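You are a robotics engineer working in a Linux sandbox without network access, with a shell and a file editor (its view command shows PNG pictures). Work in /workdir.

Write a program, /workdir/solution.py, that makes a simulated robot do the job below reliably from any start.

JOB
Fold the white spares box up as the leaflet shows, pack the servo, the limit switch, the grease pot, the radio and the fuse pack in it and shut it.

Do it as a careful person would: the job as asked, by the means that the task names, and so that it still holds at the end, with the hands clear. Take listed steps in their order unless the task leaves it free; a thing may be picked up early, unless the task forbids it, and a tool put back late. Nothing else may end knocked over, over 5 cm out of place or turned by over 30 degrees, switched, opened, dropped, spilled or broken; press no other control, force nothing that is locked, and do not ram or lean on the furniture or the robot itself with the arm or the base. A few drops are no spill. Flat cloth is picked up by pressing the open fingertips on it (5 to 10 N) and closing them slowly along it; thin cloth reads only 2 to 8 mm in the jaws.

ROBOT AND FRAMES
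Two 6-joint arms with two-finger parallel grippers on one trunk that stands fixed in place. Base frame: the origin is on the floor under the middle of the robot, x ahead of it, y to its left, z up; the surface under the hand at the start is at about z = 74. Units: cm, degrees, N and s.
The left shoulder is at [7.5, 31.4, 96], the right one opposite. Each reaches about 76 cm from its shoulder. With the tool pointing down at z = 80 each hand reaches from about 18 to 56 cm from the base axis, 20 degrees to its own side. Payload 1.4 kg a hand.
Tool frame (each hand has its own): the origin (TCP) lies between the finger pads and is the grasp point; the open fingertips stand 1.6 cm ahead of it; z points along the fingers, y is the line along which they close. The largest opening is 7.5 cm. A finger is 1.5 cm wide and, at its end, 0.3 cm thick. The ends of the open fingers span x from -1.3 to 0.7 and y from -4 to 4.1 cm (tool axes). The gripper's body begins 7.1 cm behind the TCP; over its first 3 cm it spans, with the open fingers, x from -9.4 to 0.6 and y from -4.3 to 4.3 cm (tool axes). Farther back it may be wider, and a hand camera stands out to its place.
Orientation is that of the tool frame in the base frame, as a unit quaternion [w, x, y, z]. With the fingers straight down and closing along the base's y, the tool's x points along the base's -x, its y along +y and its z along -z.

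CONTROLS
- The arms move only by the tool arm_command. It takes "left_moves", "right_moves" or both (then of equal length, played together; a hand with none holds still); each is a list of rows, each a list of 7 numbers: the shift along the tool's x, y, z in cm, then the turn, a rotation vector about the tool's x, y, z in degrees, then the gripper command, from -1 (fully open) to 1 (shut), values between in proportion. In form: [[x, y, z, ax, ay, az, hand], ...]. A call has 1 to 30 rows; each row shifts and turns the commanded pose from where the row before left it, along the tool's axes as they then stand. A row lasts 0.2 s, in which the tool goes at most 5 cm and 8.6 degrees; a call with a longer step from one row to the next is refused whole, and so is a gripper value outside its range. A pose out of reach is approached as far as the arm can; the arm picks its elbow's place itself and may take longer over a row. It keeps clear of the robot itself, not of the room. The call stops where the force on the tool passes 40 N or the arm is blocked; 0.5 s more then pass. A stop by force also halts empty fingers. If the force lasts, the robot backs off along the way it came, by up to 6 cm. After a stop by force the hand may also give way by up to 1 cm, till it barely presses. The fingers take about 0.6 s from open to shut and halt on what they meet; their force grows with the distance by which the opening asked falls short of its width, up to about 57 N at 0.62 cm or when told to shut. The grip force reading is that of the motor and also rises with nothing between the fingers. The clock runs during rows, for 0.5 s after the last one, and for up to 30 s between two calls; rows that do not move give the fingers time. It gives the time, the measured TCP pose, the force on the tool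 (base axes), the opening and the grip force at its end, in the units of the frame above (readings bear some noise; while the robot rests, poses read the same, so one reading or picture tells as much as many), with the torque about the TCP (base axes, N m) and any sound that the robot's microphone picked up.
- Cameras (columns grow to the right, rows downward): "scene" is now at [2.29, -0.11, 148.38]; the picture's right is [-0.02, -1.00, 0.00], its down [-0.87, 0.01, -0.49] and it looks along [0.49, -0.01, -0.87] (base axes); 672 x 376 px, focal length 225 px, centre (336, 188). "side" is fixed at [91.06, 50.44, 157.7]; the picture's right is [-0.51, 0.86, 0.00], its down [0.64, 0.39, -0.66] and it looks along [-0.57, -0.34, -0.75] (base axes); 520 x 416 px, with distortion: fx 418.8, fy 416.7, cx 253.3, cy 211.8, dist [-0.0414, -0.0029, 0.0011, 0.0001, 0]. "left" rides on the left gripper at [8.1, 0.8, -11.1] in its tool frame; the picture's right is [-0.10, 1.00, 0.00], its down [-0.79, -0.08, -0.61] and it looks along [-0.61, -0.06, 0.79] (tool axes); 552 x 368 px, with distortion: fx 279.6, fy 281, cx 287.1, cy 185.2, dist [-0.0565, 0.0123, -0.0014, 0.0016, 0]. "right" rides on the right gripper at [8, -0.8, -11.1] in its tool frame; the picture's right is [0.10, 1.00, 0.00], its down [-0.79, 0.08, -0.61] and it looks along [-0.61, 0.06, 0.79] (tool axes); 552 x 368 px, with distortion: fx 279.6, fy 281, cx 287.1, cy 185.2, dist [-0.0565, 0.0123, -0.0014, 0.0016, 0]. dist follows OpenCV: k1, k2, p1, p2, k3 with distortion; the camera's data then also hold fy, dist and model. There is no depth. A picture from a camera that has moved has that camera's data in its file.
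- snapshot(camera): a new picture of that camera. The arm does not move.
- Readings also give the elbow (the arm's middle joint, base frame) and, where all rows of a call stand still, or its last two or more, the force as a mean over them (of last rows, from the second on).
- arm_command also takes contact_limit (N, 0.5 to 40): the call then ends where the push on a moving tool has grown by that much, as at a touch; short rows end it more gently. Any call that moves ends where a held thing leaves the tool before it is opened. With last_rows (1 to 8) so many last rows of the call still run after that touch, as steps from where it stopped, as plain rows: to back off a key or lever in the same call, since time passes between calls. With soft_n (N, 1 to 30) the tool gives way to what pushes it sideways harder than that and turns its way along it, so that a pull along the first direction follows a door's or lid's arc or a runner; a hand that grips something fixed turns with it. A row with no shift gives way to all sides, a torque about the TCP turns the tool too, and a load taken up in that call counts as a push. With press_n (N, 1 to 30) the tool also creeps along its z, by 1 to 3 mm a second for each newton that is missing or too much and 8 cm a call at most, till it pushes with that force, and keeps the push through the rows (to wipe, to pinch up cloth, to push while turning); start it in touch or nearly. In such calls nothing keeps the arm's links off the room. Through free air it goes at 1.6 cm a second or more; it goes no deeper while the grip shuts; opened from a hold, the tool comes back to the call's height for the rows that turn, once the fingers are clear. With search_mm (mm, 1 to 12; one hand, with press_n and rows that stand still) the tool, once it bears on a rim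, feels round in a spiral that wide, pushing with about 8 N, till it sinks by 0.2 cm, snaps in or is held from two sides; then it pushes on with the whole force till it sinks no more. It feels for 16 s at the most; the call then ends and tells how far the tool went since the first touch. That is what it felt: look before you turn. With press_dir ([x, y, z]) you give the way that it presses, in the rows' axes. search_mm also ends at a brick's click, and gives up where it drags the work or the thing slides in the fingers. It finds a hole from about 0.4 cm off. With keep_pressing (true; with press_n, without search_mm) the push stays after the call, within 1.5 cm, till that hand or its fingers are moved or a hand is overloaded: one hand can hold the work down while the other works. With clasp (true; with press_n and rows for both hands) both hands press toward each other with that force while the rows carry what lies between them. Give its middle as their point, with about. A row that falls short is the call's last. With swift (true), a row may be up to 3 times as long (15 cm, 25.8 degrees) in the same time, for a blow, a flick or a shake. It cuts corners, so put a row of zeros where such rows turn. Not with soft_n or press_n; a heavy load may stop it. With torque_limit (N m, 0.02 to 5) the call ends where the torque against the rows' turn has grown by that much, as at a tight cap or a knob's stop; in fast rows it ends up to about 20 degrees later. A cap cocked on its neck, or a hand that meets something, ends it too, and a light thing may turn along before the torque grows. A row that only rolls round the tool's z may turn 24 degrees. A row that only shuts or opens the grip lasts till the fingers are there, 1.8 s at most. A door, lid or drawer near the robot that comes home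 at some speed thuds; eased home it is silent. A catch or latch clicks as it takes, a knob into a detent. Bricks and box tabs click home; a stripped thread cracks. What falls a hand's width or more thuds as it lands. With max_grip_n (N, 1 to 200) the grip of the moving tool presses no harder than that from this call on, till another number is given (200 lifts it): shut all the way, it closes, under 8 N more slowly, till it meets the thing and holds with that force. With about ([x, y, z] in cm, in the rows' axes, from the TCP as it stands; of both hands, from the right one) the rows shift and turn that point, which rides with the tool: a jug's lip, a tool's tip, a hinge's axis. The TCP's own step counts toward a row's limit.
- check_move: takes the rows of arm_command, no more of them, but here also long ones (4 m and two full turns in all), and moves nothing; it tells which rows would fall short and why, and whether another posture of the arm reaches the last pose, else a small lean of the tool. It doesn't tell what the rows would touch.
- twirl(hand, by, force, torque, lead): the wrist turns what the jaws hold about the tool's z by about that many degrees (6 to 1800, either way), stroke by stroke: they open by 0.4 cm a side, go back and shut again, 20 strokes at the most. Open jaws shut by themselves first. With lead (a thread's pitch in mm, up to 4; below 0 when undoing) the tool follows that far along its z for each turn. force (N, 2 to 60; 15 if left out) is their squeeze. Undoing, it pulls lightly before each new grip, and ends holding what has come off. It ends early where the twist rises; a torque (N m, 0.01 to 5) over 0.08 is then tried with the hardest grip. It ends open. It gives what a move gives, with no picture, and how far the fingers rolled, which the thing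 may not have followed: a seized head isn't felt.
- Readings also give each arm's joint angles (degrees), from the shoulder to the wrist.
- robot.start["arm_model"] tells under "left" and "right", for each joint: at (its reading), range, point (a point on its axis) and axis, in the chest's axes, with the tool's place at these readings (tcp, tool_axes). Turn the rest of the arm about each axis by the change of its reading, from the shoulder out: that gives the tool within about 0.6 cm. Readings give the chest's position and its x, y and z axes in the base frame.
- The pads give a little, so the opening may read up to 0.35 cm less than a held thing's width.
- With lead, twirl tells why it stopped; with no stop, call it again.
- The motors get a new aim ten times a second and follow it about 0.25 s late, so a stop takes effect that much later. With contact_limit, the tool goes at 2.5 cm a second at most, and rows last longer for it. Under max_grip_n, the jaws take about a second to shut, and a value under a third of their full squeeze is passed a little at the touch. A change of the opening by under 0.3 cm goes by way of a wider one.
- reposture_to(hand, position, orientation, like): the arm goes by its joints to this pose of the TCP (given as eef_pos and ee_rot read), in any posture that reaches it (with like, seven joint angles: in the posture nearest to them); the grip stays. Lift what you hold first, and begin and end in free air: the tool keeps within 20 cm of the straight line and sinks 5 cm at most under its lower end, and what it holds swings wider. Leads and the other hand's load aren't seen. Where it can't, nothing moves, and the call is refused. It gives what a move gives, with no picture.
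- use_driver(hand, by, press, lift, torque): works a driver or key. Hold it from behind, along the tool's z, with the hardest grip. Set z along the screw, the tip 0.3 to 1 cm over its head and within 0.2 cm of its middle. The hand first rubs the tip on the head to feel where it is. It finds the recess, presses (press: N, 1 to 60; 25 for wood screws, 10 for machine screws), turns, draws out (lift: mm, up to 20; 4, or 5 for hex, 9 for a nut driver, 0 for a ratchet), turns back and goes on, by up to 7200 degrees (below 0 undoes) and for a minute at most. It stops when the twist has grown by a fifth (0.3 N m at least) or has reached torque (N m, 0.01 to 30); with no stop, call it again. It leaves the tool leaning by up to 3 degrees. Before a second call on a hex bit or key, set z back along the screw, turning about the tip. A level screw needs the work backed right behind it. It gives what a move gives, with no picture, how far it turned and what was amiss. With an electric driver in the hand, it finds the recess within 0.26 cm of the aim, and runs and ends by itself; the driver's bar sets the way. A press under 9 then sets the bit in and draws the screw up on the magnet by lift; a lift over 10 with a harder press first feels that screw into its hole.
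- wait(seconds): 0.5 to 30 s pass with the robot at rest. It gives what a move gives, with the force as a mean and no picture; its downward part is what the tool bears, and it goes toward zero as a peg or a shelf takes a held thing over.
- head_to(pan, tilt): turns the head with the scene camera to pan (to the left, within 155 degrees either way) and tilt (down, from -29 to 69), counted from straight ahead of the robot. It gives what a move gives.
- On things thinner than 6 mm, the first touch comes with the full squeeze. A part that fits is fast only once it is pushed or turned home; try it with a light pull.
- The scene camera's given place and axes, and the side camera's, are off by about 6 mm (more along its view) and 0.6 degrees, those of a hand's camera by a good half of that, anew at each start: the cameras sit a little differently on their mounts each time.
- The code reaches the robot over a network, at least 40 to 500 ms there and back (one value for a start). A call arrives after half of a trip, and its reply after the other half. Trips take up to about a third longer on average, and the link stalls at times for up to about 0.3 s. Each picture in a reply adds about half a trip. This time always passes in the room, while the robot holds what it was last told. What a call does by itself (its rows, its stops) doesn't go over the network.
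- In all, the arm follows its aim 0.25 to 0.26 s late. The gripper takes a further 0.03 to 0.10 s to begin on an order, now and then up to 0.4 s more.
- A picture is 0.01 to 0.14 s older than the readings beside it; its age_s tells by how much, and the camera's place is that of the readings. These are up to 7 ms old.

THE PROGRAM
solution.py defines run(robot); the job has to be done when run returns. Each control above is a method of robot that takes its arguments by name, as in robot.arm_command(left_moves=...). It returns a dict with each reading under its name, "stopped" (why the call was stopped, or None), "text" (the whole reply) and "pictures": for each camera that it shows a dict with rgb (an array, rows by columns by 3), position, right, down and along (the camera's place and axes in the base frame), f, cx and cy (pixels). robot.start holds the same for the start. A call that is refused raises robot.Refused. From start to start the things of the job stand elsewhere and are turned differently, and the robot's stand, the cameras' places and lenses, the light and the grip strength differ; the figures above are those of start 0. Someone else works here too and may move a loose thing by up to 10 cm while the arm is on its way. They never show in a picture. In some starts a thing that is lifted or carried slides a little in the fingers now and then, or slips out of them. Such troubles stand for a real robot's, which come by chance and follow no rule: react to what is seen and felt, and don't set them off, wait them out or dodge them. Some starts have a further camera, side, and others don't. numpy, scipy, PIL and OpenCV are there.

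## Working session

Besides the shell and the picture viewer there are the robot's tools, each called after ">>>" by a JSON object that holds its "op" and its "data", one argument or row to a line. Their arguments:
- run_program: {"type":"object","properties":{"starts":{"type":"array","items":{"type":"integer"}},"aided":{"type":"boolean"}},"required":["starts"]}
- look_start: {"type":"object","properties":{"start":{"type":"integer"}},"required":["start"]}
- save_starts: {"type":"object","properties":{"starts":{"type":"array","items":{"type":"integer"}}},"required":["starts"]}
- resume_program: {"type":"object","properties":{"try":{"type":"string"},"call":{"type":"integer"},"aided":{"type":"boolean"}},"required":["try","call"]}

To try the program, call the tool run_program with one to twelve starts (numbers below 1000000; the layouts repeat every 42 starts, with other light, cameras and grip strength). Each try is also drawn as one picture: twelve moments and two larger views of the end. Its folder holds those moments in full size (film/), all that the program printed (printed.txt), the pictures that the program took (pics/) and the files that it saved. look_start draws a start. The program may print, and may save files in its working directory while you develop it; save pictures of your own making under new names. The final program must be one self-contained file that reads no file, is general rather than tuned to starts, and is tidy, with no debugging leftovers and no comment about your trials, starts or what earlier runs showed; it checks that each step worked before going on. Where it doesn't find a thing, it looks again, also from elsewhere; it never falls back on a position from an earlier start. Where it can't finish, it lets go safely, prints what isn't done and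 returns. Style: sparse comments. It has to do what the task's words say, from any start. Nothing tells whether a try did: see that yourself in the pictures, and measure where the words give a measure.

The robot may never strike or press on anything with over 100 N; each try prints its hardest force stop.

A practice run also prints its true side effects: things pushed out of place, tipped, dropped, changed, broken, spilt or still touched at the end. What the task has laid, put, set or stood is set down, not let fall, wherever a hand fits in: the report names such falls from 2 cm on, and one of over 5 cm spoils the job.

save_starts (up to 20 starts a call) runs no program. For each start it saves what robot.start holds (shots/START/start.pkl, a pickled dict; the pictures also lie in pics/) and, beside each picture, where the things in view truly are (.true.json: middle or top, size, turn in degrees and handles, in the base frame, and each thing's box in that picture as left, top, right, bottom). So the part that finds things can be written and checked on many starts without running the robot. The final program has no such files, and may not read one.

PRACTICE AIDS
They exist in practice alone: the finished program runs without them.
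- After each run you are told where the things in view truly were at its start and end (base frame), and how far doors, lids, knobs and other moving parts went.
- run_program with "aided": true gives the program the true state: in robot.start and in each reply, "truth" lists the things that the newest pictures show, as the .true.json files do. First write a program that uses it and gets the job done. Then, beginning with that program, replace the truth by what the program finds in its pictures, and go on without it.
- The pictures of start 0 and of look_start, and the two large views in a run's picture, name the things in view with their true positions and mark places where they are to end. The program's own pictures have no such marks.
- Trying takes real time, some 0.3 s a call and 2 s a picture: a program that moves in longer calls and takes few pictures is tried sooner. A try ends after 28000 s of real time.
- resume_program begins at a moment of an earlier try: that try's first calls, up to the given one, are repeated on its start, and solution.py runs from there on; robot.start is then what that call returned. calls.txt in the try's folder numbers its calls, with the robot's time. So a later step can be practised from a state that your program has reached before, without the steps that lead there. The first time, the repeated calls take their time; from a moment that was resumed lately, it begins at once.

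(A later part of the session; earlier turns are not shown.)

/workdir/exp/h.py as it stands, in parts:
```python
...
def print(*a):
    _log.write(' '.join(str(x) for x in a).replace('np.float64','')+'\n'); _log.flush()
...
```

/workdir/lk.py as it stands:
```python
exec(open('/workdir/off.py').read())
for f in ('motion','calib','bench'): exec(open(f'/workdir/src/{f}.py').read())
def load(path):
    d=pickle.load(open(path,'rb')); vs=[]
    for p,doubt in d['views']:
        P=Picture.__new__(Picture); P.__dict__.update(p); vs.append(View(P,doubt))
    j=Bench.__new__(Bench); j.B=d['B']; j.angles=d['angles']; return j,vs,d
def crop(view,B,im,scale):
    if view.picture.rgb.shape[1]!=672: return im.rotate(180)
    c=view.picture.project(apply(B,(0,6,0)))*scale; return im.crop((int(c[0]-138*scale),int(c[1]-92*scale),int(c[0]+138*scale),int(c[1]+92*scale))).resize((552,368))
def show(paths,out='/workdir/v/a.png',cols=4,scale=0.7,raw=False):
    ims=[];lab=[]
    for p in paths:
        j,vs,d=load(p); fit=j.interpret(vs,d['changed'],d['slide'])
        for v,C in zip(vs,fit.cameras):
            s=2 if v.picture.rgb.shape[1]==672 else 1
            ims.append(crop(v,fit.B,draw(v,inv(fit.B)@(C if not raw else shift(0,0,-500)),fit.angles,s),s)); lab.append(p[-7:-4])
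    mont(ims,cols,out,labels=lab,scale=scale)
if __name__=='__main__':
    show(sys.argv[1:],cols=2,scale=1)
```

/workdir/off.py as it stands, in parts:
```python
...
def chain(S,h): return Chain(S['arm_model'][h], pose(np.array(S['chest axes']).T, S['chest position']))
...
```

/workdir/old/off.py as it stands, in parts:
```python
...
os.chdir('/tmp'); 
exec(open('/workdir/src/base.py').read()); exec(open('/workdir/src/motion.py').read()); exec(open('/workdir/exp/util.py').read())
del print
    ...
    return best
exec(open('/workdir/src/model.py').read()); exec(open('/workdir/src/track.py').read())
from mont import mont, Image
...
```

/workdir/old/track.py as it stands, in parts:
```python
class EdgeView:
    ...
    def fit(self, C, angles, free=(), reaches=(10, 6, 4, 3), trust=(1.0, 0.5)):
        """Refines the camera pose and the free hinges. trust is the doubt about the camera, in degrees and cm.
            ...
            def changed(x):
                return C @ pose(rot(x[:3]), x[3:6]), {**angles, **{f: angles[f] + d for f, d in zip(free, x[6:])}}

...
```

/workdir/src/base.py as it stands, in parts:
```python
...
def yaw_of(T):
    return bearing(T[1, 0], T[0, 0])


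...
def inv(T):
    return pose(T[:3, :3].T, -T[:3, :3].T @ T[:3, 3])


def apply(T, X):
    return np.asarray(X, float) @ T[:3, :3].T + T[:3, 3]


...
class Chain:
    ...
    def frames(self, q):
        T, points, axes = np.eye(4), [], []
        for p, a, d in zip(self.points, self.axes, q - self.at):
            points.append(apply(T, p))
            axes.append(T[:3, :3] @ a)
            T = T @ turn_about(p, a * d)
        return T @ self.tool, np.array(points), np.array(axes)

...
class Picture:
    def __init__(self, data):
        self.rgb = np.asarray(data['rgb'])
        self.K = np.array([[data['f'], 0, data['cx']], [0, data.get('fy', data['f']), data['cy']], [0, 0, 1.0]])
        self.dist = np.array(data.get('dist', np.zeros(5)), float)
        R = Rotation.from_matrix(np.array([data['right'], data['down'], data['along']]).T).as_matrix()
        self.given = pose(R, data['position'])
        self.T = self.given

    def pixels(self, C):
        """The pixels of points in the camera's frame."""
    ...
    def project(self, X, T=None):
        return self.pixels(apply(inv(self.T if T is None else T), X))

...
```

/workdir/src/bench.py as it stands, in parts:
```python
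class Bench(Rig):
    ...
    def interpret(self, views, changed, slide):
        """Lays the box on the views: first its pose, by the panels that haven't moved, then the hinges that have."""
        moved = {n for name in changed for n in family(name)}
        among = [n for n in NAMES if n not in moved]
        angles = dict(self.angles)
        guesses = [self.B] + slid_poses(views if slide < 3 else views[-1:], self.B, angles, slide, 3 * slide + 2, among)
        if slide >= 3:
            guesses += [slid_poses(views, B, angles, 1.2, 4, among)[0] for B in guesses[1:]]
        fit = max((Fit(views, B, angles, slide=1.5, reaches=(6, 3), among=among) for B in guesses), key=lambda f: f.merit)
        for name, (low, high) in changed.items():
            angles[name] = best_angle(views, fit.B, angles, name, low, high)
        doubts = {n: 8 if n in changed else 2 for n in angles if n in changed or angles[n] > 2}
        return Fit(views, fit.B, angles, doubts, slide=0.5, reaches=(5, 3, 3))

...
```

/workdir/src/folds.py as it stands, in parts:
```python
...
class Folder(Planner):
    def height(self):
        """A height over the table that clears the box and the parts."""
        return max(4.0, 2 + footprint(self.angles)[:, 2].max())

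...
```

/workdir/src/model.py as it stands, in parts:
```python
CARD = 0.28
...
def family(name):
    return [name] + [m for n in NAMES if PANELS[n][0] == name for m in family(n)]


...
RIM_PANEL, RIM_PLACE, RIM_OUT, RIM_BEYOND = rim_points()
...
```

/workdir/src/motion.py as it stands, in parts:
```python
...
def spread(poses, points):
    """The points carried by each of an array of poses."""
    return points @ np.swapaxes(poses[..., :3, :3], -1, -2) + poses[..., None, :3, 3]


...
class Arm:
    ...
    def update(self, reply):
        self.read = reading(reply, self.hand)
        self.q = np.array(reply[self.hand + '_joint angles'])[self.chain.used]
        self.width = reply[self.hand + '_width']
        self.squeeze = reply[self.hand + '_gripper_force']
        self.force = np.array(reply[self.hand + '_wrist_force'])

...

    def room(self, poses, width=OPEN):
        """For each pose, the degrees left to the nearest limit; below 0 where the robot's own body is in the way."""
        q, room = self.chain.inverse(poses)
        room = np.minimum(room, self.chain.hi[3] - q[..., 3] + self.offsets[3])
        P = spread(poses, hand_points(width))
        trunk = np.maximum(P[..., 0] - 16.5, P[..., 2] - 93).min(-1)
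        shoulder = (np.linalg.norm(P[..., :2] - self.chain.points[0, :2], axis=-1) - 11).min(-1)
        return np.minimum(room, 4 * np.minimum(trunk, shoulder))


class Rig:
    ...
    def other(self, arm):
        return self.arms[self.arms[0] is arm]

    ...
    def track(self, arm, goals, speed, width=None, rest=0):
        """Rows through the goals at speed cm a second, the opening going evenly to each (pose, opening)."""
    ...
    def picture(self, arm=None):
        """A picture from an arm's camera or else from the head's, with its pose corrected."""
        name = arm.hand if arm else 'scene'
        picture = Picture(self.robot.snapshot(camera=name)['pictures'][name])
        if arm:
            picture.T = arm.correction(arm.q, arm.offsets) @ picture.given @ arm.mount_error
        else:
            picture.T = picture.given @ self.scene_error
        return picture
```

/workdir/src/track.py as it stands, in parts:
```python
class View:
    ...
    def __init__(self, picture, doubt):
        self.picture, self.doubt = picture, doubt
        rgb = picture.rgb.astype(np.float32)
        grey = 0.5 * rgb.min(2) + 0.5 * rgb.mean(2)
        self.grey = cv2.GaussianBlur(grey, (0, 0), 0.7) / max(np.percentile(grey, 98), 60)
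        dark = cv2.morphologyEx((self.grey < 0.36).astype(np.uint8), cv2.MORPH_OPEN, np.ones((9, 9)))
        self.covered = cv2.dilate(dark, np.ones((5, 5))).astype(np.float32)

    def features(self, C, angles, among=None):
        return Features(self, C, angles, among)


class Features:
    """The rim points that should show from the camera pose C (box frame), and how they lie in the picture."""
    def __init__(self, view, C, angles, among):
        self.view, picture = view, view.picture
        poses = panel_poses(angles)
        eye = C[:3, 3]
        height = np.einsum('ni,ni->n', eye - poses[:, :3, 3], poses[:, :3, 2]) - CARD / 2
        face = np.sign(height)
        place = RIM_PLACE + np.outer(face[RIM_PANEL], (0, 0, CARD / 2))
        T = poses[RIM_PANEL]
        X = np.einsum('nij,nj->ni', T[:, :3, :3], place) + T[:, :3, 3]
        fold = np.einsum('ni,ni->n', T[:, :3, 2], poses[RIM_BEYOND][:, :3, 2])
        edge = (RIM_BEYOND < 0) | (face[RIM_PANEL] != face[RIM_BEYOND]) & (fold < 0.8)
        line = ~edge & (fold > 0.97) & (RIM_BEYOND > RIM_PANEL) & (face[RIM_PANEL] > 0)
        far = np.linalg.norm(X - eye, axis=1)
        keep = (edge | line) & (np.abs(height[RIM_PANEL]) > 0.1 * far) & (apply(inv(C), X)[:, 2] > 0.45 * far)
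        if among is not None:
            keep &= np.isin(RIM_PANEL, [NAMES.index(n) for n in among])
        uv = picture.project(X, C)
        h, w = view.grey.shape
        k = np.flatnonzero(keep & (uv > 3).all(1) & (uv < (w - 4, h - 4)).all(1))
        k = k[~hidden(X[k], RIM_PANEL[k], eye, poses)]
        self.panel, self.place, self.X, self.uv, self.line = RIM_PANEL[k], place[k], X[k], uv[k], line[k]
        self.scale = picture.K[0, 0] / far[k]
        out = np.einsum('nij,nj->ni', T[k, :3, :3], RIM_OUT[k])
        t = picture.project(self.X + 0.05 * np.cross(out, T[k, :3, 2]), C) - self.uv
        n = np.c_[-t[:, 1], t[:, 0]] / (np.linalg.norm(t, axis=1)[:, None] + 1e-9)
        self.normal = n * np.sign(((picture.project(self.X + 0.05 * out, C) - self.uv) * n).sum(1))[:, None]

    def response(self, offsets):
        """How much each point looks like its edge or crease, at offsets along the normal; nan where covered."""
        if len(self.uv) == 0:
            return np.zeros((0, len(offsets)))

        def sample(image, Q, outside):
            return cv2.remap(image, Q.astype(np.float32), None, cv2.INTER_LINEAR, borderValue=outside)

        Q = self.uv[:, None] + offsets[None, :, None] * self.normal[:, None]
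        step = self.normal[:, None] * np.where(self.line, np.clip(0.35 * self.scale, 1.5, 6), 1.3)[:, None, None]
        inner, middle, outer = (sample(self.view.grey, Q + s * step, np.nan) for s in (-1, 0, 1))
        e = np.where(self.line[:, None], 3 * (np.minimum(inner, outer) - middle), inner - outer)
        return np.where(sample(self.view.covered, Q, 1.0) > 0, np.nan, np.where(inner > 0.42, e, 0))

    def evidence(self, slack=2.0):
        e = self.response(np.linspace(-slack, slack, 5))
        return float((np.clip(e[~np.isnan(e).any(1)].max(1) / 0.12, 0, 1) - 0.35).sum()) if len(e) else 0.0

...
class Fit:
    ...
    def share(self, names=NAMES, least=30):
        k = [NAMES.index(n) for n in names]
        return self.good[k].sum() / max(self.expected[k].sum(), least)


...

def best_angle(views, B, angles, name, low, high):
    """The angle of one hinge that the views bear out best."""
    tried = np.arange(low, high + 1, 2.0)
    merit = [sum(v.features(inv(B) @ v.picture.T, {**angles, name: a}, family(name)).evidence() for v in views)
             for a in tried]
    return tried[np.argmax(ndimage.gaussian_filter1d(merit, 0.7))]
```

View /workdir/v/a.png

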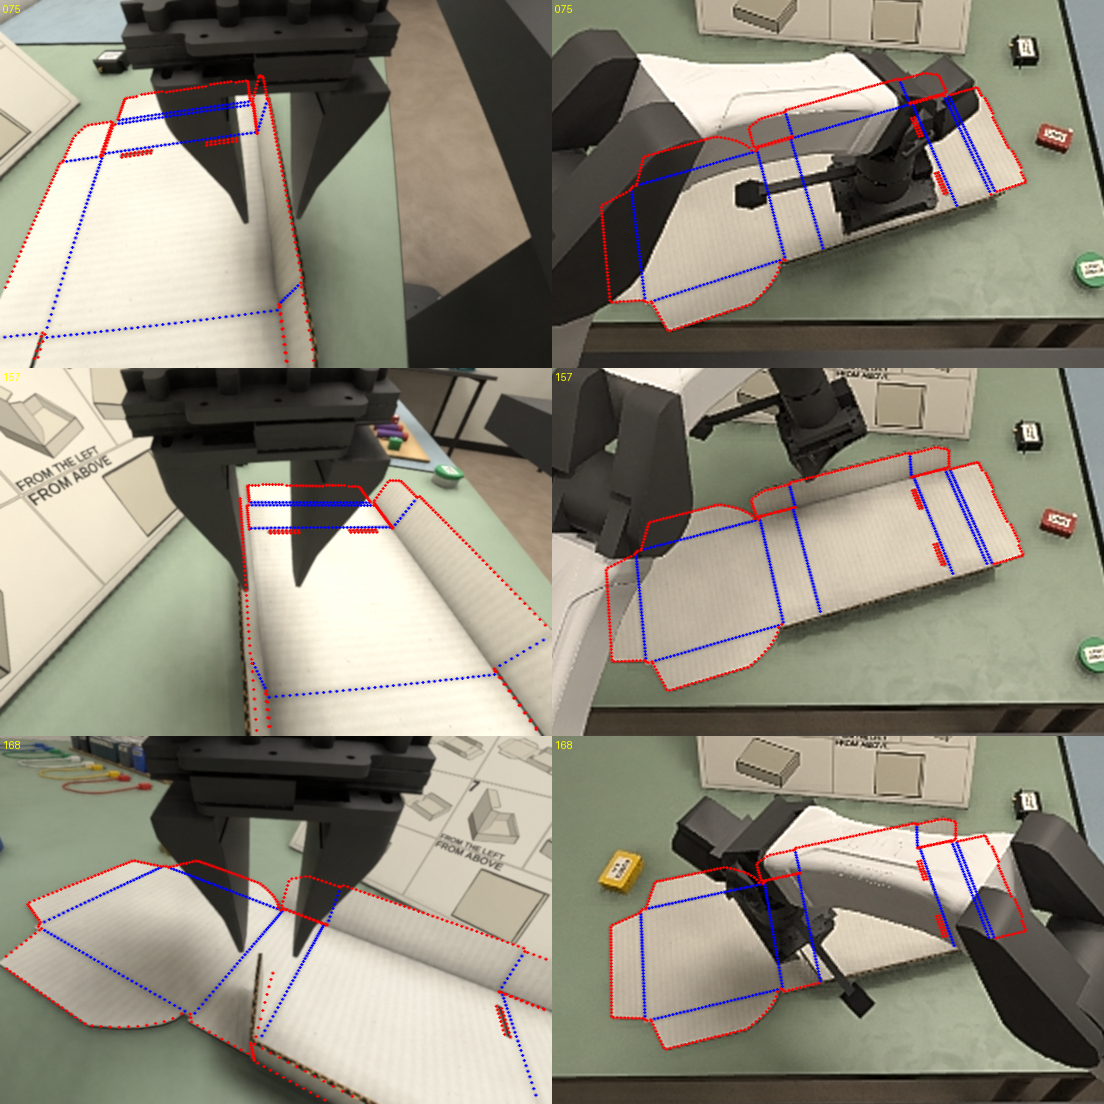

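```bash
cd /workdir && python3 - <<'E'
s=open('src/track.py').read()
old=s[s.index("        place = RIM_PLACE + np.outer"):s.index("        if among is not None:")]
new='''        T = poses[RIM_PANEL]
        sight = eye - np.einsum('nij,nj->ni', T[:, :3, :3], RIM_PLACE) - T[:, :3, 3]
        far = np.linalg.norm(sight, axis=1)
        out = np.einsum('nij,nj->ni', T[:, :3, :3], RIM_OUT)
        grazed = np.abs(height[RIM_PANEL]) < 0.1 * far
        flute = grazed & (RIM_BEYOND < 0) & ((out * sight).sum(1) > 0.4 * far)
        place = RIM_PLACE + np.outer(face[RIM_PANEL] * ~flute, (0, 0, CARD / 2))
        X = np.einsum('nij,nj->ni', T[:, :3, :3], place) + T[:, :3, 3]
        fold = np.einsum('ni,ni->n', T[:, :3, 2], poses[RIM_BEYOND][:, :3, 2])
        edge = (RIM_BEYOND < 0) | (face[RIM_PANEL] != face[RIM_BEYOND]) & (fold < 0.8)
        line = ~edge & (fold > 0.97) & (RIM_BEYOND > RIM_PANEL) & (face[RIM_PANEL] > 0)
        keep = ((edge | line) & ~grazed | flute) & (apply(inv(C), X)[:, 2] > 0.45 * far)
'''
s=s.replace(old,new)
old=s[s.index("        self.scale = picture.K"):s.index("    def response(")]
new='''        self.flute, self.scale = flute[k], picture.K[0, 0] / far[k]
        t = picture.project(self.X + 0.05 * np.cross(out[k], T[k, :3, 2]), C) - self.uv
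        n = np.c_[-t[:, 1], t[:, 0]] / (np.linalg.norm(t, axis=1)[:, None] + 1e-9)
        self.normal = n * np.where(((picture.project(self.X + 0.05 * out[k], C) - self.uv) * n).sum(1) < 0, -1, 1)[:, None]

'''
s=s.replace(old,new)
old=s[s.index("        step = self.normal[:, None] * np.where"):s.index("    def evidence(")]
new='''        step = np.select([self.line, self.flute], [np.clip(0.35 * self.scale, 1.5, 6), 0.14 * self.scale + 1.5], 1.3)
        inner, middle, outer = (sample(self.view.grey, Q + s * (self.normal * step[:, None])[:, None], np.nan) for s in (-1, 0, 1))
        dip = np.minimum(inner, outer) - middle
        e = np.select([self.line[:, None], self.flute[:, None]], [3 * dip, dip], inner - outer)
        bright = np.where(self.flute[:, None], np.maximum(inner, outer), inner) > 0.42
        return np.where(sample(self.view.covered, Q, 1.0) > 0, np.nan, np.where(bright, e, 0))

'''
s=s.replace(old,new)
s=s.replace('''        self.covered = cv2.dilate(dark, np.ones((5, 5))).astype(np.float32)
''','''        self.covered = cv2.dilate(dark, np.ones((5, 5))).astype(np.float32)
        for ball in picture.balls:
            depth = apply(inv(picture.T), ball[:3])[2]
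            if depth > 12:
                centre = np.clip(picture.project(ball[:3]), -2000, 2000).astype(int)
                cv2.circle(self.covered, tuple(map(int, centre)), int(picture.K[0, 0] * ball[3] / depth), 1.0, -1)
''')
s=s.replace('''def best_angle(views, B, angles, name, low, high):
    """The angle of one hinge that the views bear out best."""''','''def best_angle(views, B, angles, name, low, high, among):
    """The angle of one hinge that the panels among bear out best."""''').replace("{**angles, name: a}, family(name))","{**angles, name: a}, among)")
open('src/track.py','w').write(s)
s=open('src/base.py').read()
s=s.replace("        self.T = self.given\n","        self.T = self.given\n        self.balls = []\n")
open('src/base.py','w').write(s)
s=open('src/motion.py').read()
s=s.replace('''    def room(self, poses''','''    def balls(self):
        """Balls (x, y, z, radius) that fill the arm from shoulder to wrist."""
        joints = self.chain.frames(self.q + self.offsets)[1][1:5]
        return [(*p, 4.5) for a, b in zip(joints, joints[1:]) for p in np.linspace(a, b, 12)]

    def room(self, poses''')
s=s.replace('''            picture.T = picture.given @ self.scene_error
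''','''            picture.T = picture.given @ self.scene_error
        picture.balls = [ball for other in self.arms if other is not arm for ball in other.balls()]
''')
open('src/motion.py','w').write(s)
s=open('src/bench.py').read()
s=s.replace('''        for name, (low, high) in changed.items():
            angles[name] = best_angle(views, fit.B, angles, name, low, high)
''','''        for name, (low, high) in changed.items():
            later = {n for child in changed if child in family(name)[1:] for n in family(child)}
            angles[name] = best_angle(views, fit.B, angles, name, low, high, set(family(name)) - later)
''')
open('src/bench.py','w').write(s)
s=open('lk.py').read()
s=s.replace("P.__dict__.update(p);","P.balls=[]; P.__dict__.update(p);")
s+='''
def table(paths):
    for p in paths:
        j,vs,d=load(p); t=time.time(); fit=j.interpret(vs,d['changed'],d['slide']); T=d['T']
        print(p[-22:],'B %.1f %.1f %.1f'%(fit.B[0,3],fit.B[1,3],yaw_of(fit.B)),T.get('box',[[0,0],0])[0][:2],T.get('box',[0,0])[1],' '.join(f"{n}={a:.0f}/{T.get(n,-99):.0f}"+(f'~{fit.spread[n]:.1f}s{fit.share(family(n),12):.2f}' if n in d['changed'] else '') for n,a in fit.angles.items() if abs(a)>2 or abs(T.get(n,0))>2),'share %.2f %.1fs'%(fit.share(),time.time()-t))
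'''
s=s.replace("if __name__=='__main__':\n    show(sys.argv[1:],cols=2,scale=1)\n","")
s+='''if __name__=='__main__':
    if sys.argv[1]=='-t': table(sys.argv[2:])
    else: show(sys.argv[1:],cols=2 if len(sys.argv)<5 else 4,scale=1 if len(sys.argv)<5 else 0.7)
'''
open('lk.py','w').write(s)
E
python3 lk.py -t runs/026_start13/look_*.pkl
```

```text
6_start13/look_064.pkl B 41.0 1.9 18.5 [41.9, 1.7] 18.0 side-=15/17~2.4s0.72 share 0.72 0.2s
6_start13/look_075.pkl B 40.8 1.5 18.7 [41.7, 1.4] 18.0 side-=71/70~1.0s0.40 share 0.57 0.3s
6_start13/look_086.pkl B 41.1 1.6 19.3 [41.9, 1.6] 19.0 side-=70/70~1.0s0.42 share 0.58 0.3s
6_start13/look_118.pkl B 41.8 2.1 18.3 [42.7, 2.0] 18.0 side+=10/13~2.9s0.94 side-=70/70 share 0.71 0.2s
6_start13/look_146.pkl B 42.6 2.1 16.8 [43.5, 2.0] 16.0 side+=20/20~1.9s0.85 side-=70/70 share 0.73 0.2s
6_start13/look_157.pkl B 43.3 2.2 17.1 [44.1, 2.0] 17.0 side+=72/72~1.0s0.62 side-=71/69 share 0.69 0.3s
6_start13/look_168.pkl B 43.2 1.9 14.5 [44.0, 1.4] 14.0 side+=75/72 side-=70/70 back ear-=67/67~1.0s0.90 share 0.61 0.3s
```

```bash
cd /workdir && ls && wc -l src/*.py exp/h.py exp/e14.py && cat b2 && cat show
```

```text
__pycache__
b
b2
exp
fit0.py
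lib0.py
lk.py
mont.py
off.py
old
pics
runs
shots
show
solution.py
src
start0
v
  194 src/base.py
   80 src/bench.py
   88 src/calib.py
  160 src/folds.py
  107 src/model.py
  230 src/motion.py
  110 src/plan.py
   53 src/scene.py
  179 src/track.py
   61 exp/h.py
   27 exp/e14.py
 1289 total
#!/bin/bash
cd /workdir; ./b src/{base,model,track,scene,motion,calib,bench,plan,folds}.py $(ls src/items.py src/job.py 2>/dev/null) exp/h.py "$@"
#!/usr/bin/env python3
import sys,glob,os
sys.path.insert(0,'/workdir')
from mont import *
d=sorted(glob.glob('/workdir/runs/*'),key=lambda x:int(os.path.basename(x).split('_')[0]))[-1]
a=sys.argv[1:]
if a and a[0].startswith('runs'): d='/workdir/'+a.pop(0)
print(d)
if os.path.exists(d+'/log.txt') and '-q' not in a: print(open(d+'/log.txt').read())
p=open(d+'/printed.txt').read()
if p.strip() and '-q' not in a: print(p[-1500:])
f=[x for x in sorted(glob.glob(d+'/pics/*.png')) if '/000_' not in x]
a=[x for x in a if x!='-q']
if a: f=eval('f'+a[0])
if f: mont([Image.open(x).rotate(0 if 'side' in x or 'scene' in x else 180) for x in f],3 if len(f)<=9 else 4,'/workdir/v/a.png',labels=[x[-14:] for x in f],scale=0.9 if len(f)<=9 else 0.7)
```

```bash
cd /workdir && cat src/base.py src/model.py
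```

```text
"""Folds the white spares box from its flat blank, packs five parts in it and shuts it."""
import functools
import itertools
import re

import cv2
import numpy as np
from scipy import ndimage
from scipy.optimize import least_squares
from scipy.spatial.transform import Rotation

HANDS = ('left', 'right')
TABLE = 74.0
DOWN = np.diag([-1.0, 1.0, -1.0])


class Trouble(Exception):
    """A step that could not be done."""


def vec(*a):
    return np.array(a, float)


def unit(v):
    return np.asarray(v, float) / np.linalg.norm(v)


def cos(degrees):
    return np.cos(np.radians(degrees))


def sin(degrees):
    return np.sin(np.radians(degrees))


def bearing(y, x):
    return np.degrees(np.arctan2(y, x))


def wrap(degrees, period=360):
    return (degrees + period / 2) % period - period / 2


def rot(v):
    """The matrix of a rotation vector in degrees."""
    return cv2.Rodrigues(np.radians(np.asarray(v, float)))[0]


def unrot(R):
    return np.degrees(Rotation.from_matrix(R).as_rotvec())


def pose(R=None, p=(0, 0, 0)):
    T = np.eye(4)
    if R is not None:
        T[:3, :3] = R
    T[:3, 3] = p
    return T


def shift(x, y, z):
    return pose(None, (x, y, z))


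def planar(x, y, yaw, z=0.0):
    return pose(rot((0, 0, yaw)), (x, y, z))


def yaw_of(T):
    return bearing(T[1, 0], T[0, 0])


def nudge(x):
    return pose(rot(x[:3]), x[3:6])


def inv(T):
    return pose(T[:3, :3].T, -T[:3, :3].T @ T[:3, 3])


def apply(T, X):
    return np.asarray(X, float) @ T[:3, :3].T + T[:3, 3]


def turn_about(point, v):
    R = rot(v)
    return pose(R, np.asarray(point, float) - R @ point)


def blend(A, B, s):
    return pose(A[:3, :3] @ rot(s * unrot(A[:3, :3].T @ B[:3, :3])), A[:3, 3] + s * (B[:3, 3] - A[:3, 3]))


def apart(A, B):
    """The distance and the angle between two poses."""
    return np.linalg.norm(B[:3, 3] - A[:3, 3]), np.linalg.norm(unrot(A[:3, :3].T @ B[:3, :3]))


class Chain:
    """The kinematics of an arm: an upright joint, three parallel ones and a two-joint wrist."""

    def __init__(self, model, chest):
        self.used = [i for i, a in enumerate(model['axis']) if np.linalg.norm(a) > 0.5]
        self.at = np.array(model['at'], float)[self.used]
        self.lo, self.hi = np.array(model['range'], float)[self.used].T
        self.points = apply(chest, np.array(model['point'])[self.used])
        self.axes = np.array([chest[:3, :3] @ unit(model['axis'][i]) for i in self.used])
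        self.tool = chest @ pose(Rotation.from_matrix(np.array(model['tool_axes']).T).as_matrix(), model['tcp'])
        normal, bend, roll = self.axes[[1, 4, 5]]
        self.square = self.at.copy()
        self.square[4] += wrap(bearing(-normal @ roll, normal @ np.cross(bend, roll)), 180)
        T, points, axes = self.frames(self.square)
        wrist = points[5] + axes[5] * ((points[4] - points[5]) @ axes[5])
        self.wrist = apply(inv(T), wrist)
        self.heading = bearing(-axes[1][0], axes[1][1])
        back = rot((0, 0, -self.heading))
        self.plane = [complex(*(back @ (p - points[0]))[[0, 2]]) for p in (*points[1:4], wrist)]
        self.basis = Rotation.from_matrix(back @ np.array([axes[1], axes[4], np.cross(axes[1], axes[4])]).T).as_matrix()
        self.roll_sign = np.sign(axes[5] @ np.cross(axes[1], axes[4]))
        self.rest = (back @ T[:3, :3]).T @ self.basis

    def frames(self, q):
        T, points, axes = np.eye(4), [], []
        for p, a, d in zip(self.points, self.axes, q - self.at):
            points.append(apply(T, p))
            axes.append(T[:3, :3] @ a)
            T = T @ turn_about(p, a * d)
        return T @ self.tool, np.array(points), np.array(axes)

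    def forward(self, q):
        return self.frames(q)[0]

    def inverse(self, T):
        """Joint angles for an array of tool poses, and the room in degrees that is left to the nearest limit."""
        R = T[..., :3, :3]
        W = T[..., :3, 3] + R @ self.wrist - self.points[0]
        heading = bearing(W[..., 1], W[..., 0])
        c, s = cos(heading)[..., None], sin(heading)[..., None]
        M = np.stack([c * R[..., 0, :] + s * R[..., 1, :], c * R[..., 1, :] - s * R[..., 0, :], R[..., 2, :]], -2)
        M = self.basis.T @ M @ self.rest
        pitch = bearing(-M[..., 1, 2], M[..., 2, 2])
        bend = np.degrees(np.arcsin(np.clip(M[..., 0, 2], -1, 1)))
        roll = bearing(-M[..., 0, 1], M[..., 0, 0]) * self.roll_sign
        shoulder, elbow, hand, wrist = self.plane
        span = np.hypot(W[..., 0], W[..., 1]) + 1j * W[..., 2] - shoulder
        span = span - (wrist - hand) * np.exp(-1j * np.radians(pitch))
        a, b, d = abs(elbow - shoulder), abs(hand - elbow), np.abs(span)
        upper = np.angle(span) + np.arccos(np.clip((a * a + d * d - b * b) / (2 * a * d), -1, 1))
        lower = np.angle(span - a * np.exp(1j * upper))
        first = wrap(np.degrees(np.angle(elbow - shoulder) - upper))
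        second = wrap(np.degrees(np.angle(hand - elbow) - lower))
        turn = wrap(heading - self.heading) * np.sign(self.axes[0][2])
        q = wrap(self.square + np.stack([turn, first, second - first, pitch - second, bend, roll], -1))
        return q, np.minimum(np.minimum(q - self.lo, self.hi - q).min(-1), 5 * (a + b - 0.6 - d))


class Picture:
    def __init__(self, data):
        self.rgb = np.asarray(data['rgb'])
        self.K = np.array([[data['f'], 0, data['cx']], [0, data.get('fy', data['f']), data['cy']], [0, 0, 1.0]])
        self.dist = np.array(data.get('dist', np.zeros(5)), float)
        R = Rotation.from_matrix(np.array([data['right'], data['down'], data['along']]).T).as_matrix()
        self.given = pose(R, data['position'])
        self.T = self.given
        self.balls = []

    def pixels(self, C):
        """The pixels of points in the camera's frame."""
        z = np.maximum(C[..., 2], 0.5)
        x, y = C[..., 0] / z, C[..., 1] / z
        k1, k2, p1, p2 = self.dist[:4]
        r = np.minimum(x * x + y * y, 2.5)
        g = 1 + r * (k1 + k2 * r)
        u = x * g + 2 * p1 * x * y + p2 * (r + 2 * x * x)
        v = y * g + 2 * p2 * x * y + p1 * (r + 2 * y * y)
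        return np.stack([self.K[0, 0] * u + self.K[0, 2], self.K[1, 1] * v + self.K[1, 2]], -1)

    def project(self, X, T=None):
        return self.pixels(apply(inv(self.T if T is None else T), X))

    def on_plane(self, uv, z):
        n = cv2.undistortPoints(np.array(uv, float).reshape(-1, 1, 2), self.K, self.dist).reshape(-1, 2)
        d = np.c_[n, np.ones(len(n))] @ self.T[:3, :3].T
        return self.T[:3, 3] + d * ((z - self.T[2, 3]) / np.minimum(d[:, 2], -1e-3))[:, None]

    def from_above(self, xs, ys, z):
        """The level plane at height z on a grid (rows along x, columns along y), and where it is in view."""
        X = np.stack([*np.meshgrid(xs, ys, indexing='ij'), np.full((len(xs), len(ys)), z)], -1)
        C = apply(inv(self.T), X)
        uv = self.pixels(C).astype(np.float32)
        h, w = self.rgb.shape[:2]
        seen = (C[..., 2] > 1) & (uv > 0).all(-1) & (uv < (w - 1, h - 1)).all(-1)
        return cv2.remap(self.rgb, uv, None, cv2.INTER_LINEAR).astype(np.float32), seen


CARD = 0.28
WALL = 4.92
SIDES = {'+': 1, '-': -1}


def both(points):
    return points + [(-u, v) for u, v in points[::-1]]


def blank_panels():
    """For each panel of the flat blank: its parent, the middle of its crease, the way outward and its outline.

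    The box frame lies on the table under the middle of the floor, with v toward the lid and u across.
    """
    panels = {
        'floor': (None, (0, 0), (0, 1), both([(8.65, -9.15), (8.65, 9.15)])),
        'front': ('floor', (0, -9.15), (0, -1), both([(8.65, -9.15), (8.65, -14.07)])),
        'top': ('front', (0, -14.07), (0, -1), both([(8.3, -14.07), (8.3, -14.75)])),
        'inner': ('top', (0, -14.75), (0, -1),
                  both([(8.3, -14.75), (8.3, -19.3), (6.5, -19.3), (6.3, -19.6), (3.1, -19.6), (2.9, -19.3)])),
        'back': ('floor', (0, 9.15), (0, 1), both([(8.65, 9.15), (8.65, 14.04)])),
        'lid': ('back', (0, 14.04), (0, 1), both([(8.2, 14.04), (8.2, 31.35)])),
        'flap': ('lid', (0, 31.35), (0, 1), both([(7.8, 31.35), (6.7, 35.4)]))}
    for c, s in SIDES.items():
        for name, parent, crease, out, outline in (
                ('side', 'floor', (8.65, 0), (1, 0), [(8.65, -8.8), (13.57, -8.8), (13.57, 8.8), (8.65, 8.8)]),
                ('front ear', 'side' + c, (11.1, -8.8), (0, -1),
                 [(8.9, -8.8), (13.3, -8.8), (13.3, -12.8), (12.3, -14.7), (8.9, -14.7)]),
                ('back ear', 'side' + c, (11.1, 8.8), (0, 1),
                 [(8.9, 8.8), (13.3, 8.8), (13.3, 12.5), (12.3, 14.4), (8.9, 14.4)]),
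                ('wing', 'lid', (8.2, 23), (1, 0),
                 [(8.2, 14.65), (9.4, 15.15), (10.6, 16.3), (11.6, 17.7), (12.4, 19.2), (12.4, 29.2), (8.2, 30.65)])):
            panels[name + c] = (parent, (s * crease[0], crease[1]), (s * out[0], out[1]),
                                [(s * u, v) for u, v in outline])
    return panels


PANELS = blank_panels()
NAMES = list(PANELS)
SLOTS = [[(s * 2.85, -8.62), (s * 6.55, -8.62), (s * 6.55, -8.17), (s * 2.85, -8.17)] for s in (1, -1)]


def panel_poses(angles):
    """Where each panel's flat coordinates lie in the box frame."""
    poses = {'floor': np.eye(4)}
    for name in NAMES[1:]:
        parent, crease, (a, b), _ = PANELS[name]
        poses[name] = poses[parent] @ turn_about(vec(*crease, CARD / 2), vec(b, -a, 0) * angles.get(name, 0))
    return np.array([poses[n] for n in NAMES])


def family(name):
    return [name] + [m for n in NAMES if PANELS[n][0] == name for m in family(n)]


def rim_points(step=0.45):
    """Points along all outlines: panel, place, way outward and the panel beyond (-1 at a cut edge)."""
    outlines = [np.array(PANELS[n][3], np.float32) for n in NAMES]
    found = []
    for i, outline, hole in [(i, o, False) for i, o in enumerate(outlines)] + [(0, np.float32(s), True) for s in SLOTS]:
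        for a, b in zip(outline, np.roll(outline, -1, 0)):
            length = np.linalg.norm(b - a)
            if length < 0.8:
                continue
            out = vec(b[1] - a[1], a[0] - b[0]) / length
            if (cv2.pointPolygonTest(outline, tuple(map(float, (a + b) / 2 + 0.05 * out)), False) > 0) != hole:
                out = -out
            n = max(1, int(length / step))
            for s in (np.arange(n) + 0.5) / n:
                p = a + s * (b - a)
                beyond = [j for j, o in enumerate(outlines)
                          if j != i and cv2.pointPolygonTest(o, tuple(map(float, p + 0.05 * out)), False) > 0]
                found.append((i, (*p, CARD / 2), (*out, 0), beyond[0] if beyond else -1))
    return [np.array(column) for column in zip(*found)]


RIM_PANEL, RIM_PLACE, RIM_OUT, RIM_BEYOND = rim_points()
HULLS = [cv2.convexHull(np.array(PANELS[n][3], np.float32), clockwise=False)[:, 0].astype(float) for n in NAMES]


def hidden(points, owner, eye, poses):
    """Which points of the box frame some panel hides from the eye."""
    result = np.zeros(len(points), bool)
    for i, (T, hull) in enumerate(zip(poses, HULLS)):
        P, E = apply(inv(T), points), apply(inv(T), eye)
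        a, b = P[:, 2] - CARD / 2, E[2] - CARD / 2
        crosses = (a * b < 0) & (owner != i)
        if crosses.any():
            X = P[crosses, :2] + (E[:2] - P[crosses, :2]) * (a / (a - b + 1e-12))[crosses, None]
            along = np.roll(hull, -1, 0) - hull
            along /= np.linalg.norm(along, axis=1)[:, None]
            D = X[:, None] - hull
            result[crosses] |= (along[:, 0] * D[..., 1] - along[:, 1] * D[..., 0] > -0.15).all(1)
    return result


def hinge_frame(name, angles=None):
    """A frame on a panel's crease, fixed to its parent: x is the way outward when flat, z the parent's inner side."""
    parent, crease, (a, b), _ = PANELS[name]
    return panel_poses(angles or {})[NAMES.index(parent)] @ planar(*crease, bearing(b, a))


def panel_length(name):
    _, crease, out, outline = PANELS[name]
    return float(np.sort((np.array(outline) - crease) @ out)[-1])
```

```bash
cd /workdir && cat src/motion.py
```

```text
TIP = vec(0.2, 0, 1.52)
OPEN = 7.5


def hand_pieces(width):
    """The corners of the hand's convex pieces in the tool frame: two fingers, body, camera and wrist."""
    w = width / 2
    finger = [(0.6, w, 1.6), (-0.3, w + 0.3, 1.6), (0.6, w + 1, -1.4), (-3.2, w + 0.6, -1.4), (-8.5, w + 1.6, -5.5),
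              (0.6, w + 1.6, -5.5), (0.6, w, -7), (-8.5, w, -7)]
    halves = [[(-9.4, 5.2, -7.1), (0.6, 5.2, -7.1), (-9.4, 5.2, -10), (0.6, 5.2, -10), (-8, 3, -14), (-0.8, 3, -14)],
              [(0.6, 1.5, -12), (6, 2.6, -9), (10.3, 2.6, -10), (9, 2.6, -14)],
              [(-8, 3, -14), (-0.8, 3, -14), (-8, 4, -27), (-0.8, 4, -27)]]
    mirror = vec(1, -1, 1)
    return [np.array(finger), finger * mirror] + [np.r_[half, half * mirror] for half in halves]


def hand_points(width):
    return np.concatenate(hand_pieces(width))


@functools.lru_cache(None)
def hand_cloud(width):
    """Points all over the hand, and which of them belong to the fingers."""
    clouds = []
    for corners in hand_pieces(width):
        P = np.concatenate([np.linspace(a, b, int(np.linalg.norm(b - a)) + 2) for a, b in itertools.combinations(corners, 2)])
        P = np.r_[corners, P]
        clouds.append(np.r_[corners, P[np.unique(np.floor(P / 2), axis=0, return_index=True)[1]]])
    cloud = np.concatenate(clouds)
    return cloud, np.arange(len(cloud)) < len(clouds[0]) + len(clouds[1])


def spread(poses, points):
    """The points carried by each of an array of poses."""
    return points @ np.swapaxes(poses[..., :3, :3], -1, -2) + poses[..., None, :3, 3]


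def hand_pose(frame, tip, side, roll=0.0, pitch=0.0, twist=0.0, at=TIP):
    """A tool pose in some frame: the jaws close along its x and the camera is toward side times its y.

    roll leans the hand's body toward -x and pitch leans it toward the camera; twist turns it all about the upright.
    """
    R = rot((0, 0, twist)) @ rot((0, -roll, 0)) @ rot((-side * pitch, 0, 0)) @ rot((0, 0, 90 * side)) @ rot((180, 0, 0))
    return frame @ pose(R, np.asarray(tip, float) - R @ at)


def reading(reply, hand):
    w, x, y, z = reply[hand + '_ee_rot']
    return pose(Rotation.from_quat([x, y, z, w]).as_matrix(), reply[hand + '_eef_pos'])


class Arm:
    """One arm. goal and now are true poses; aim and read are what the robot takes them for."""

    def __init__(self, hand, start):
        self.hand = hand
        self.side = 1 if hand == 'left' else -1
        self.chain = Chain(start['arm_model'][hand], pose(np.array(start['chest axes']).T, start['chest position']))
        self.offsets = np.zeros(6)
        self.mount_error = np.eye(4)
        self.trim = np.zeros(3)
        self.update(start)
        self.aim, self.goal = self.read, self.now
        self.opening = OPEN
        self.busy = False

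    def update(self, reply):
        self.read = reading(reply, self.hand)
        self.q = np.array(reply[self.hand + '_joint angles'])[self.chain.used]
        self.width = reply[self.hand + '_width']
        self.squeeze = reply[self.hand + '_gripper_force']
        self.force = np.array(reply[self.hand + '_wrist_force'])

    def correction(self, q, offsets):
        return self.chain.forward(q + offsets) @ inv(self.chain.forward(q))

    @property
    def now(self):
        return self.correction(self.q, self.offsets) @ self.read

    def command(self, goal):
        return shift(*self.trim) @ self.correction(self.chain.inverse(goal)[0], -self.offsets) @ goal

    def rows(self, track):
        rows = []
        for self.goal, self.opening in track:
            step = inv(self.aim) @ self.command(self.goal)
            move, turn = step[:3, 3], unrot(step[:3, :3])
            move = move * min(1, 4.95 / (np.linalg.norm(move) + 1e-9))
            turn = turn * min(1, 8.55 / (np.linalg.norm(turn) + 1e-9))
            self.aim = self.aim @ pose(rot(turn), move)
            rows.append([float(x) for x in (*move, *turn, np.clip(1 - 2 * self.opening / OPEN, -1, 1))])
        return rows

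    def balls(self):
        """Balls (x, y, z, radius) that fill the arm from shoulder to wrist."""
        joints = self.chain.frames(self.q + self.offsets)[1][1:5]
        return [(*p, 4.5) for a, b in zip(joints, joints[1:]) for p in np.linspace(a, b, 12)]

    def room(self, poses, width=OPEN):
        """For each pose, the degrees left to the nearest limit; below 0 where the robot's own body is in the way."""
        q, room = self.chain.inverse(poses)
        room = np.minimum(room, self.chain.hi[3] - q[..., 3] + self.offsets[3])
        P = spread(poses, hand_points(width))
        trunk = np.maximum(P[..., 0] - 16.5, P[..., 2] - 93).min(-1)
        shoulder = (np.linalg.norm(P[..., :2] - self.chain.points[0, :2], axis=-1) - 11).min(-1)
        return np.minimum(room, 4 * np.minimum(trunk, shoulder))


class Rig:
    """Both arms and the cameras."""

    def __init__(self, robot):
        self.robot = robot
        self.arms = [Arm(h, robot.start) for h in HANDS]
        self.scene_error = np.eye(4)

    def other(self, arm):
        return self.arms[self.arms[0] is arm]

    def take(self, reply):
        for arm in self.arms:
            arm.update(reply)
        return reply

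    def play(self, tracks, carrying=False, **options):
        """Runs lists of (true pose, opening), one entry a row. Returns why it ended early, or None."""
        n = max(len(t) for t in tracks.values())
        tracks = {arm: t + [t[-1]] * (n - len(t)) for arm, t in tracks.items()}
        first = 0
        while first < n:
            moves = {arm.hand + '_moves': arm.rows(track[first:first + 30]) for arm, track in tracks.items()}
            reply = self.take(self.robot.arm_command(**moves, **options))
            trouble = reply['stopped']
            for arm in self.arms:
                short = [line for line in reply['text'].split('\n') if line.startswith(arm.hand + ' hand')]
                if short or reply['stopped'] and arm in tracks:
                    arm.aim, arm.goal, arm.trim = arm.read, arm.now, np.zeros(3)
                    trouble = trouble or short[0]
            lost = re.search(r'row (\d+).*held thing left', trouble or '')
            if trouble and (carrying or not lost):
                return trouble
            first += int(lost.group(1)) if lost else 30
        return None

    def track(self, arm, goals, speed, width=None, rest=0):
        """Rows through the goals at speed cm a second, the opening going evenly to each (pose, opening)."""
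        rows, A, w = [], arm.goal, arm.opening if width is None else width
        for goal in goals:
            B, w1 = goal if isinstance(goal, tuple) else (goal, w)
            cm, degrees = apart(A, B)
            n = max(1, int(np.ceil(max(5 * cm / speed, degrees / min(7.5, speed)) - 0.05)))
            rows += [(blend(A, B, i / n), w + (w1 - w) * i / n) for i in range(1, n + 1)]
            A, w = B, w1
        return rows + [(A, w)] * rest

    def go(self, arm, *goals, speed=10.0, width=None, rest=0, **options):
        return self.play({arm: self.track(arm, goals, speed, width, rest)}, **options)

    def jaws(self, arm, width, rest=3, **options):
        return self.go(arm, width=width, rest=rest, **options)

    def settle(self, arm, within=0.12):
        """Trims the aim till the hand stands where it was sent."""
        for _ in range(3):
            miss = apply(arm.goal, TIP) - apply(arm.now, TIP)
            if np.abs(miss).max() < within:
                break
            arm.trim = np.clip(arm.trim + 0.9 * miss, -1.2, 1.2)
            self.go(arm, rest=1)

    def press(self, arm, force, deepest=3.0):
        """Lowers the aim till the hand bears down with this force."""
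        sunk = 0.0
        while arm.force[2] < force - 1.5 and sunk < deepest:
            step = float(np.clip((force - arm.force[2]) / 24, 0.1, 0.45))
            sunk += step
            if self.go(arm, shift(0, 0, -step) @ arm.goal, speed=2.5):
                return False
        return sunk < deepest

    def route(self, arm, goal, height, width):
        """Rows up to where all of the hand is above height, over by the joints, and down to the goal."""
        def raised(T, extra=0.0):
            lift = max(0, TABLE + height + extra - apply(T, hand_points(OPEN))[:, 2].min())
            T = shift(0, 0, lift) @ T
            inward = unit(np.r_[arm.chain.points[0, :2] - T[:2, 3], 0])
            for back in np.arange(0, 12, 0.5):
                if arm.chain.inverse(shift(*back * inward) @ T)[1] > 2.5:
                    break
            return shift(*back * inward) @ T

        for extra in (0, 2, 4, 7):
            A, B = raised(arm.goal, extra), raised(goal, extra)
            qa, qb = arm.chain.inverse(np.array([A, B]))[0]
            n = int(np.ceil(max(apart(A, B)[0] / 1.5, np.abs(qb - qa).max() / 3, 1)))
            way = [arm.chain.forward(qa + (qb - qa) * i / n) for i in range(1, n + 1)]
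            if min(apply(T, hand_points(OPEN))[:, 2].min() for T in way) > TABLE + height - 1:
                break
        kept = [A]
        for T, after in zip(way, way[1:]):
            cm, degrees = apart(kept[-1], after)
            if cm > 4.2 or degrees > 7.5:
                kept.append(T)
        rows = self.track(arm, [A], 14)
        rows += [(T, arm.opening if width is None else width) for T in kept[1:] + [B]]
        cm, degrees = apart(B, goal)
        n = int(np.ceil(cm / 2.2)) + 1
        return rows + [(blend(B, goal, 1 - (1 - i / n) ** 1.6), rows[-1][1]) for i in range(1, n + 1)]

    def travel(self, goals, height, width=None):
        """Takes each arm to its goal over everything that is lower than height."""
        for arm in goals:
            arm.trim = np.zeros(3)
        trouble = self.play({arm: self.route(arm, goal, height, width) for arm, goal in goals.items()})
        if trouble and any(apart(arm.now, goal)[0] > 1.5 for arm, goal in goals.items()):
            raise Trouble('a hand did not get where it was sent: ' + trouble)

    def picture(self, arm=None):
        """A picture from an arm's camera or else from the head's, with its pose corrected."""
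        name = arm.hand if arm else 'scene'
        picture = Picture(self.robot.snapshot(camera=name)['pictures'][name])
        if arm:
            picture.T = arm.correction(arm.q, arm.offsets) @ picture.given @ arm.mount_error
        else:
            picture.T = picture.given @ self.scene_error
        picture.balls = [ball for other in self.arms if other is not arm for ball in other.balls()]
        return picture
```

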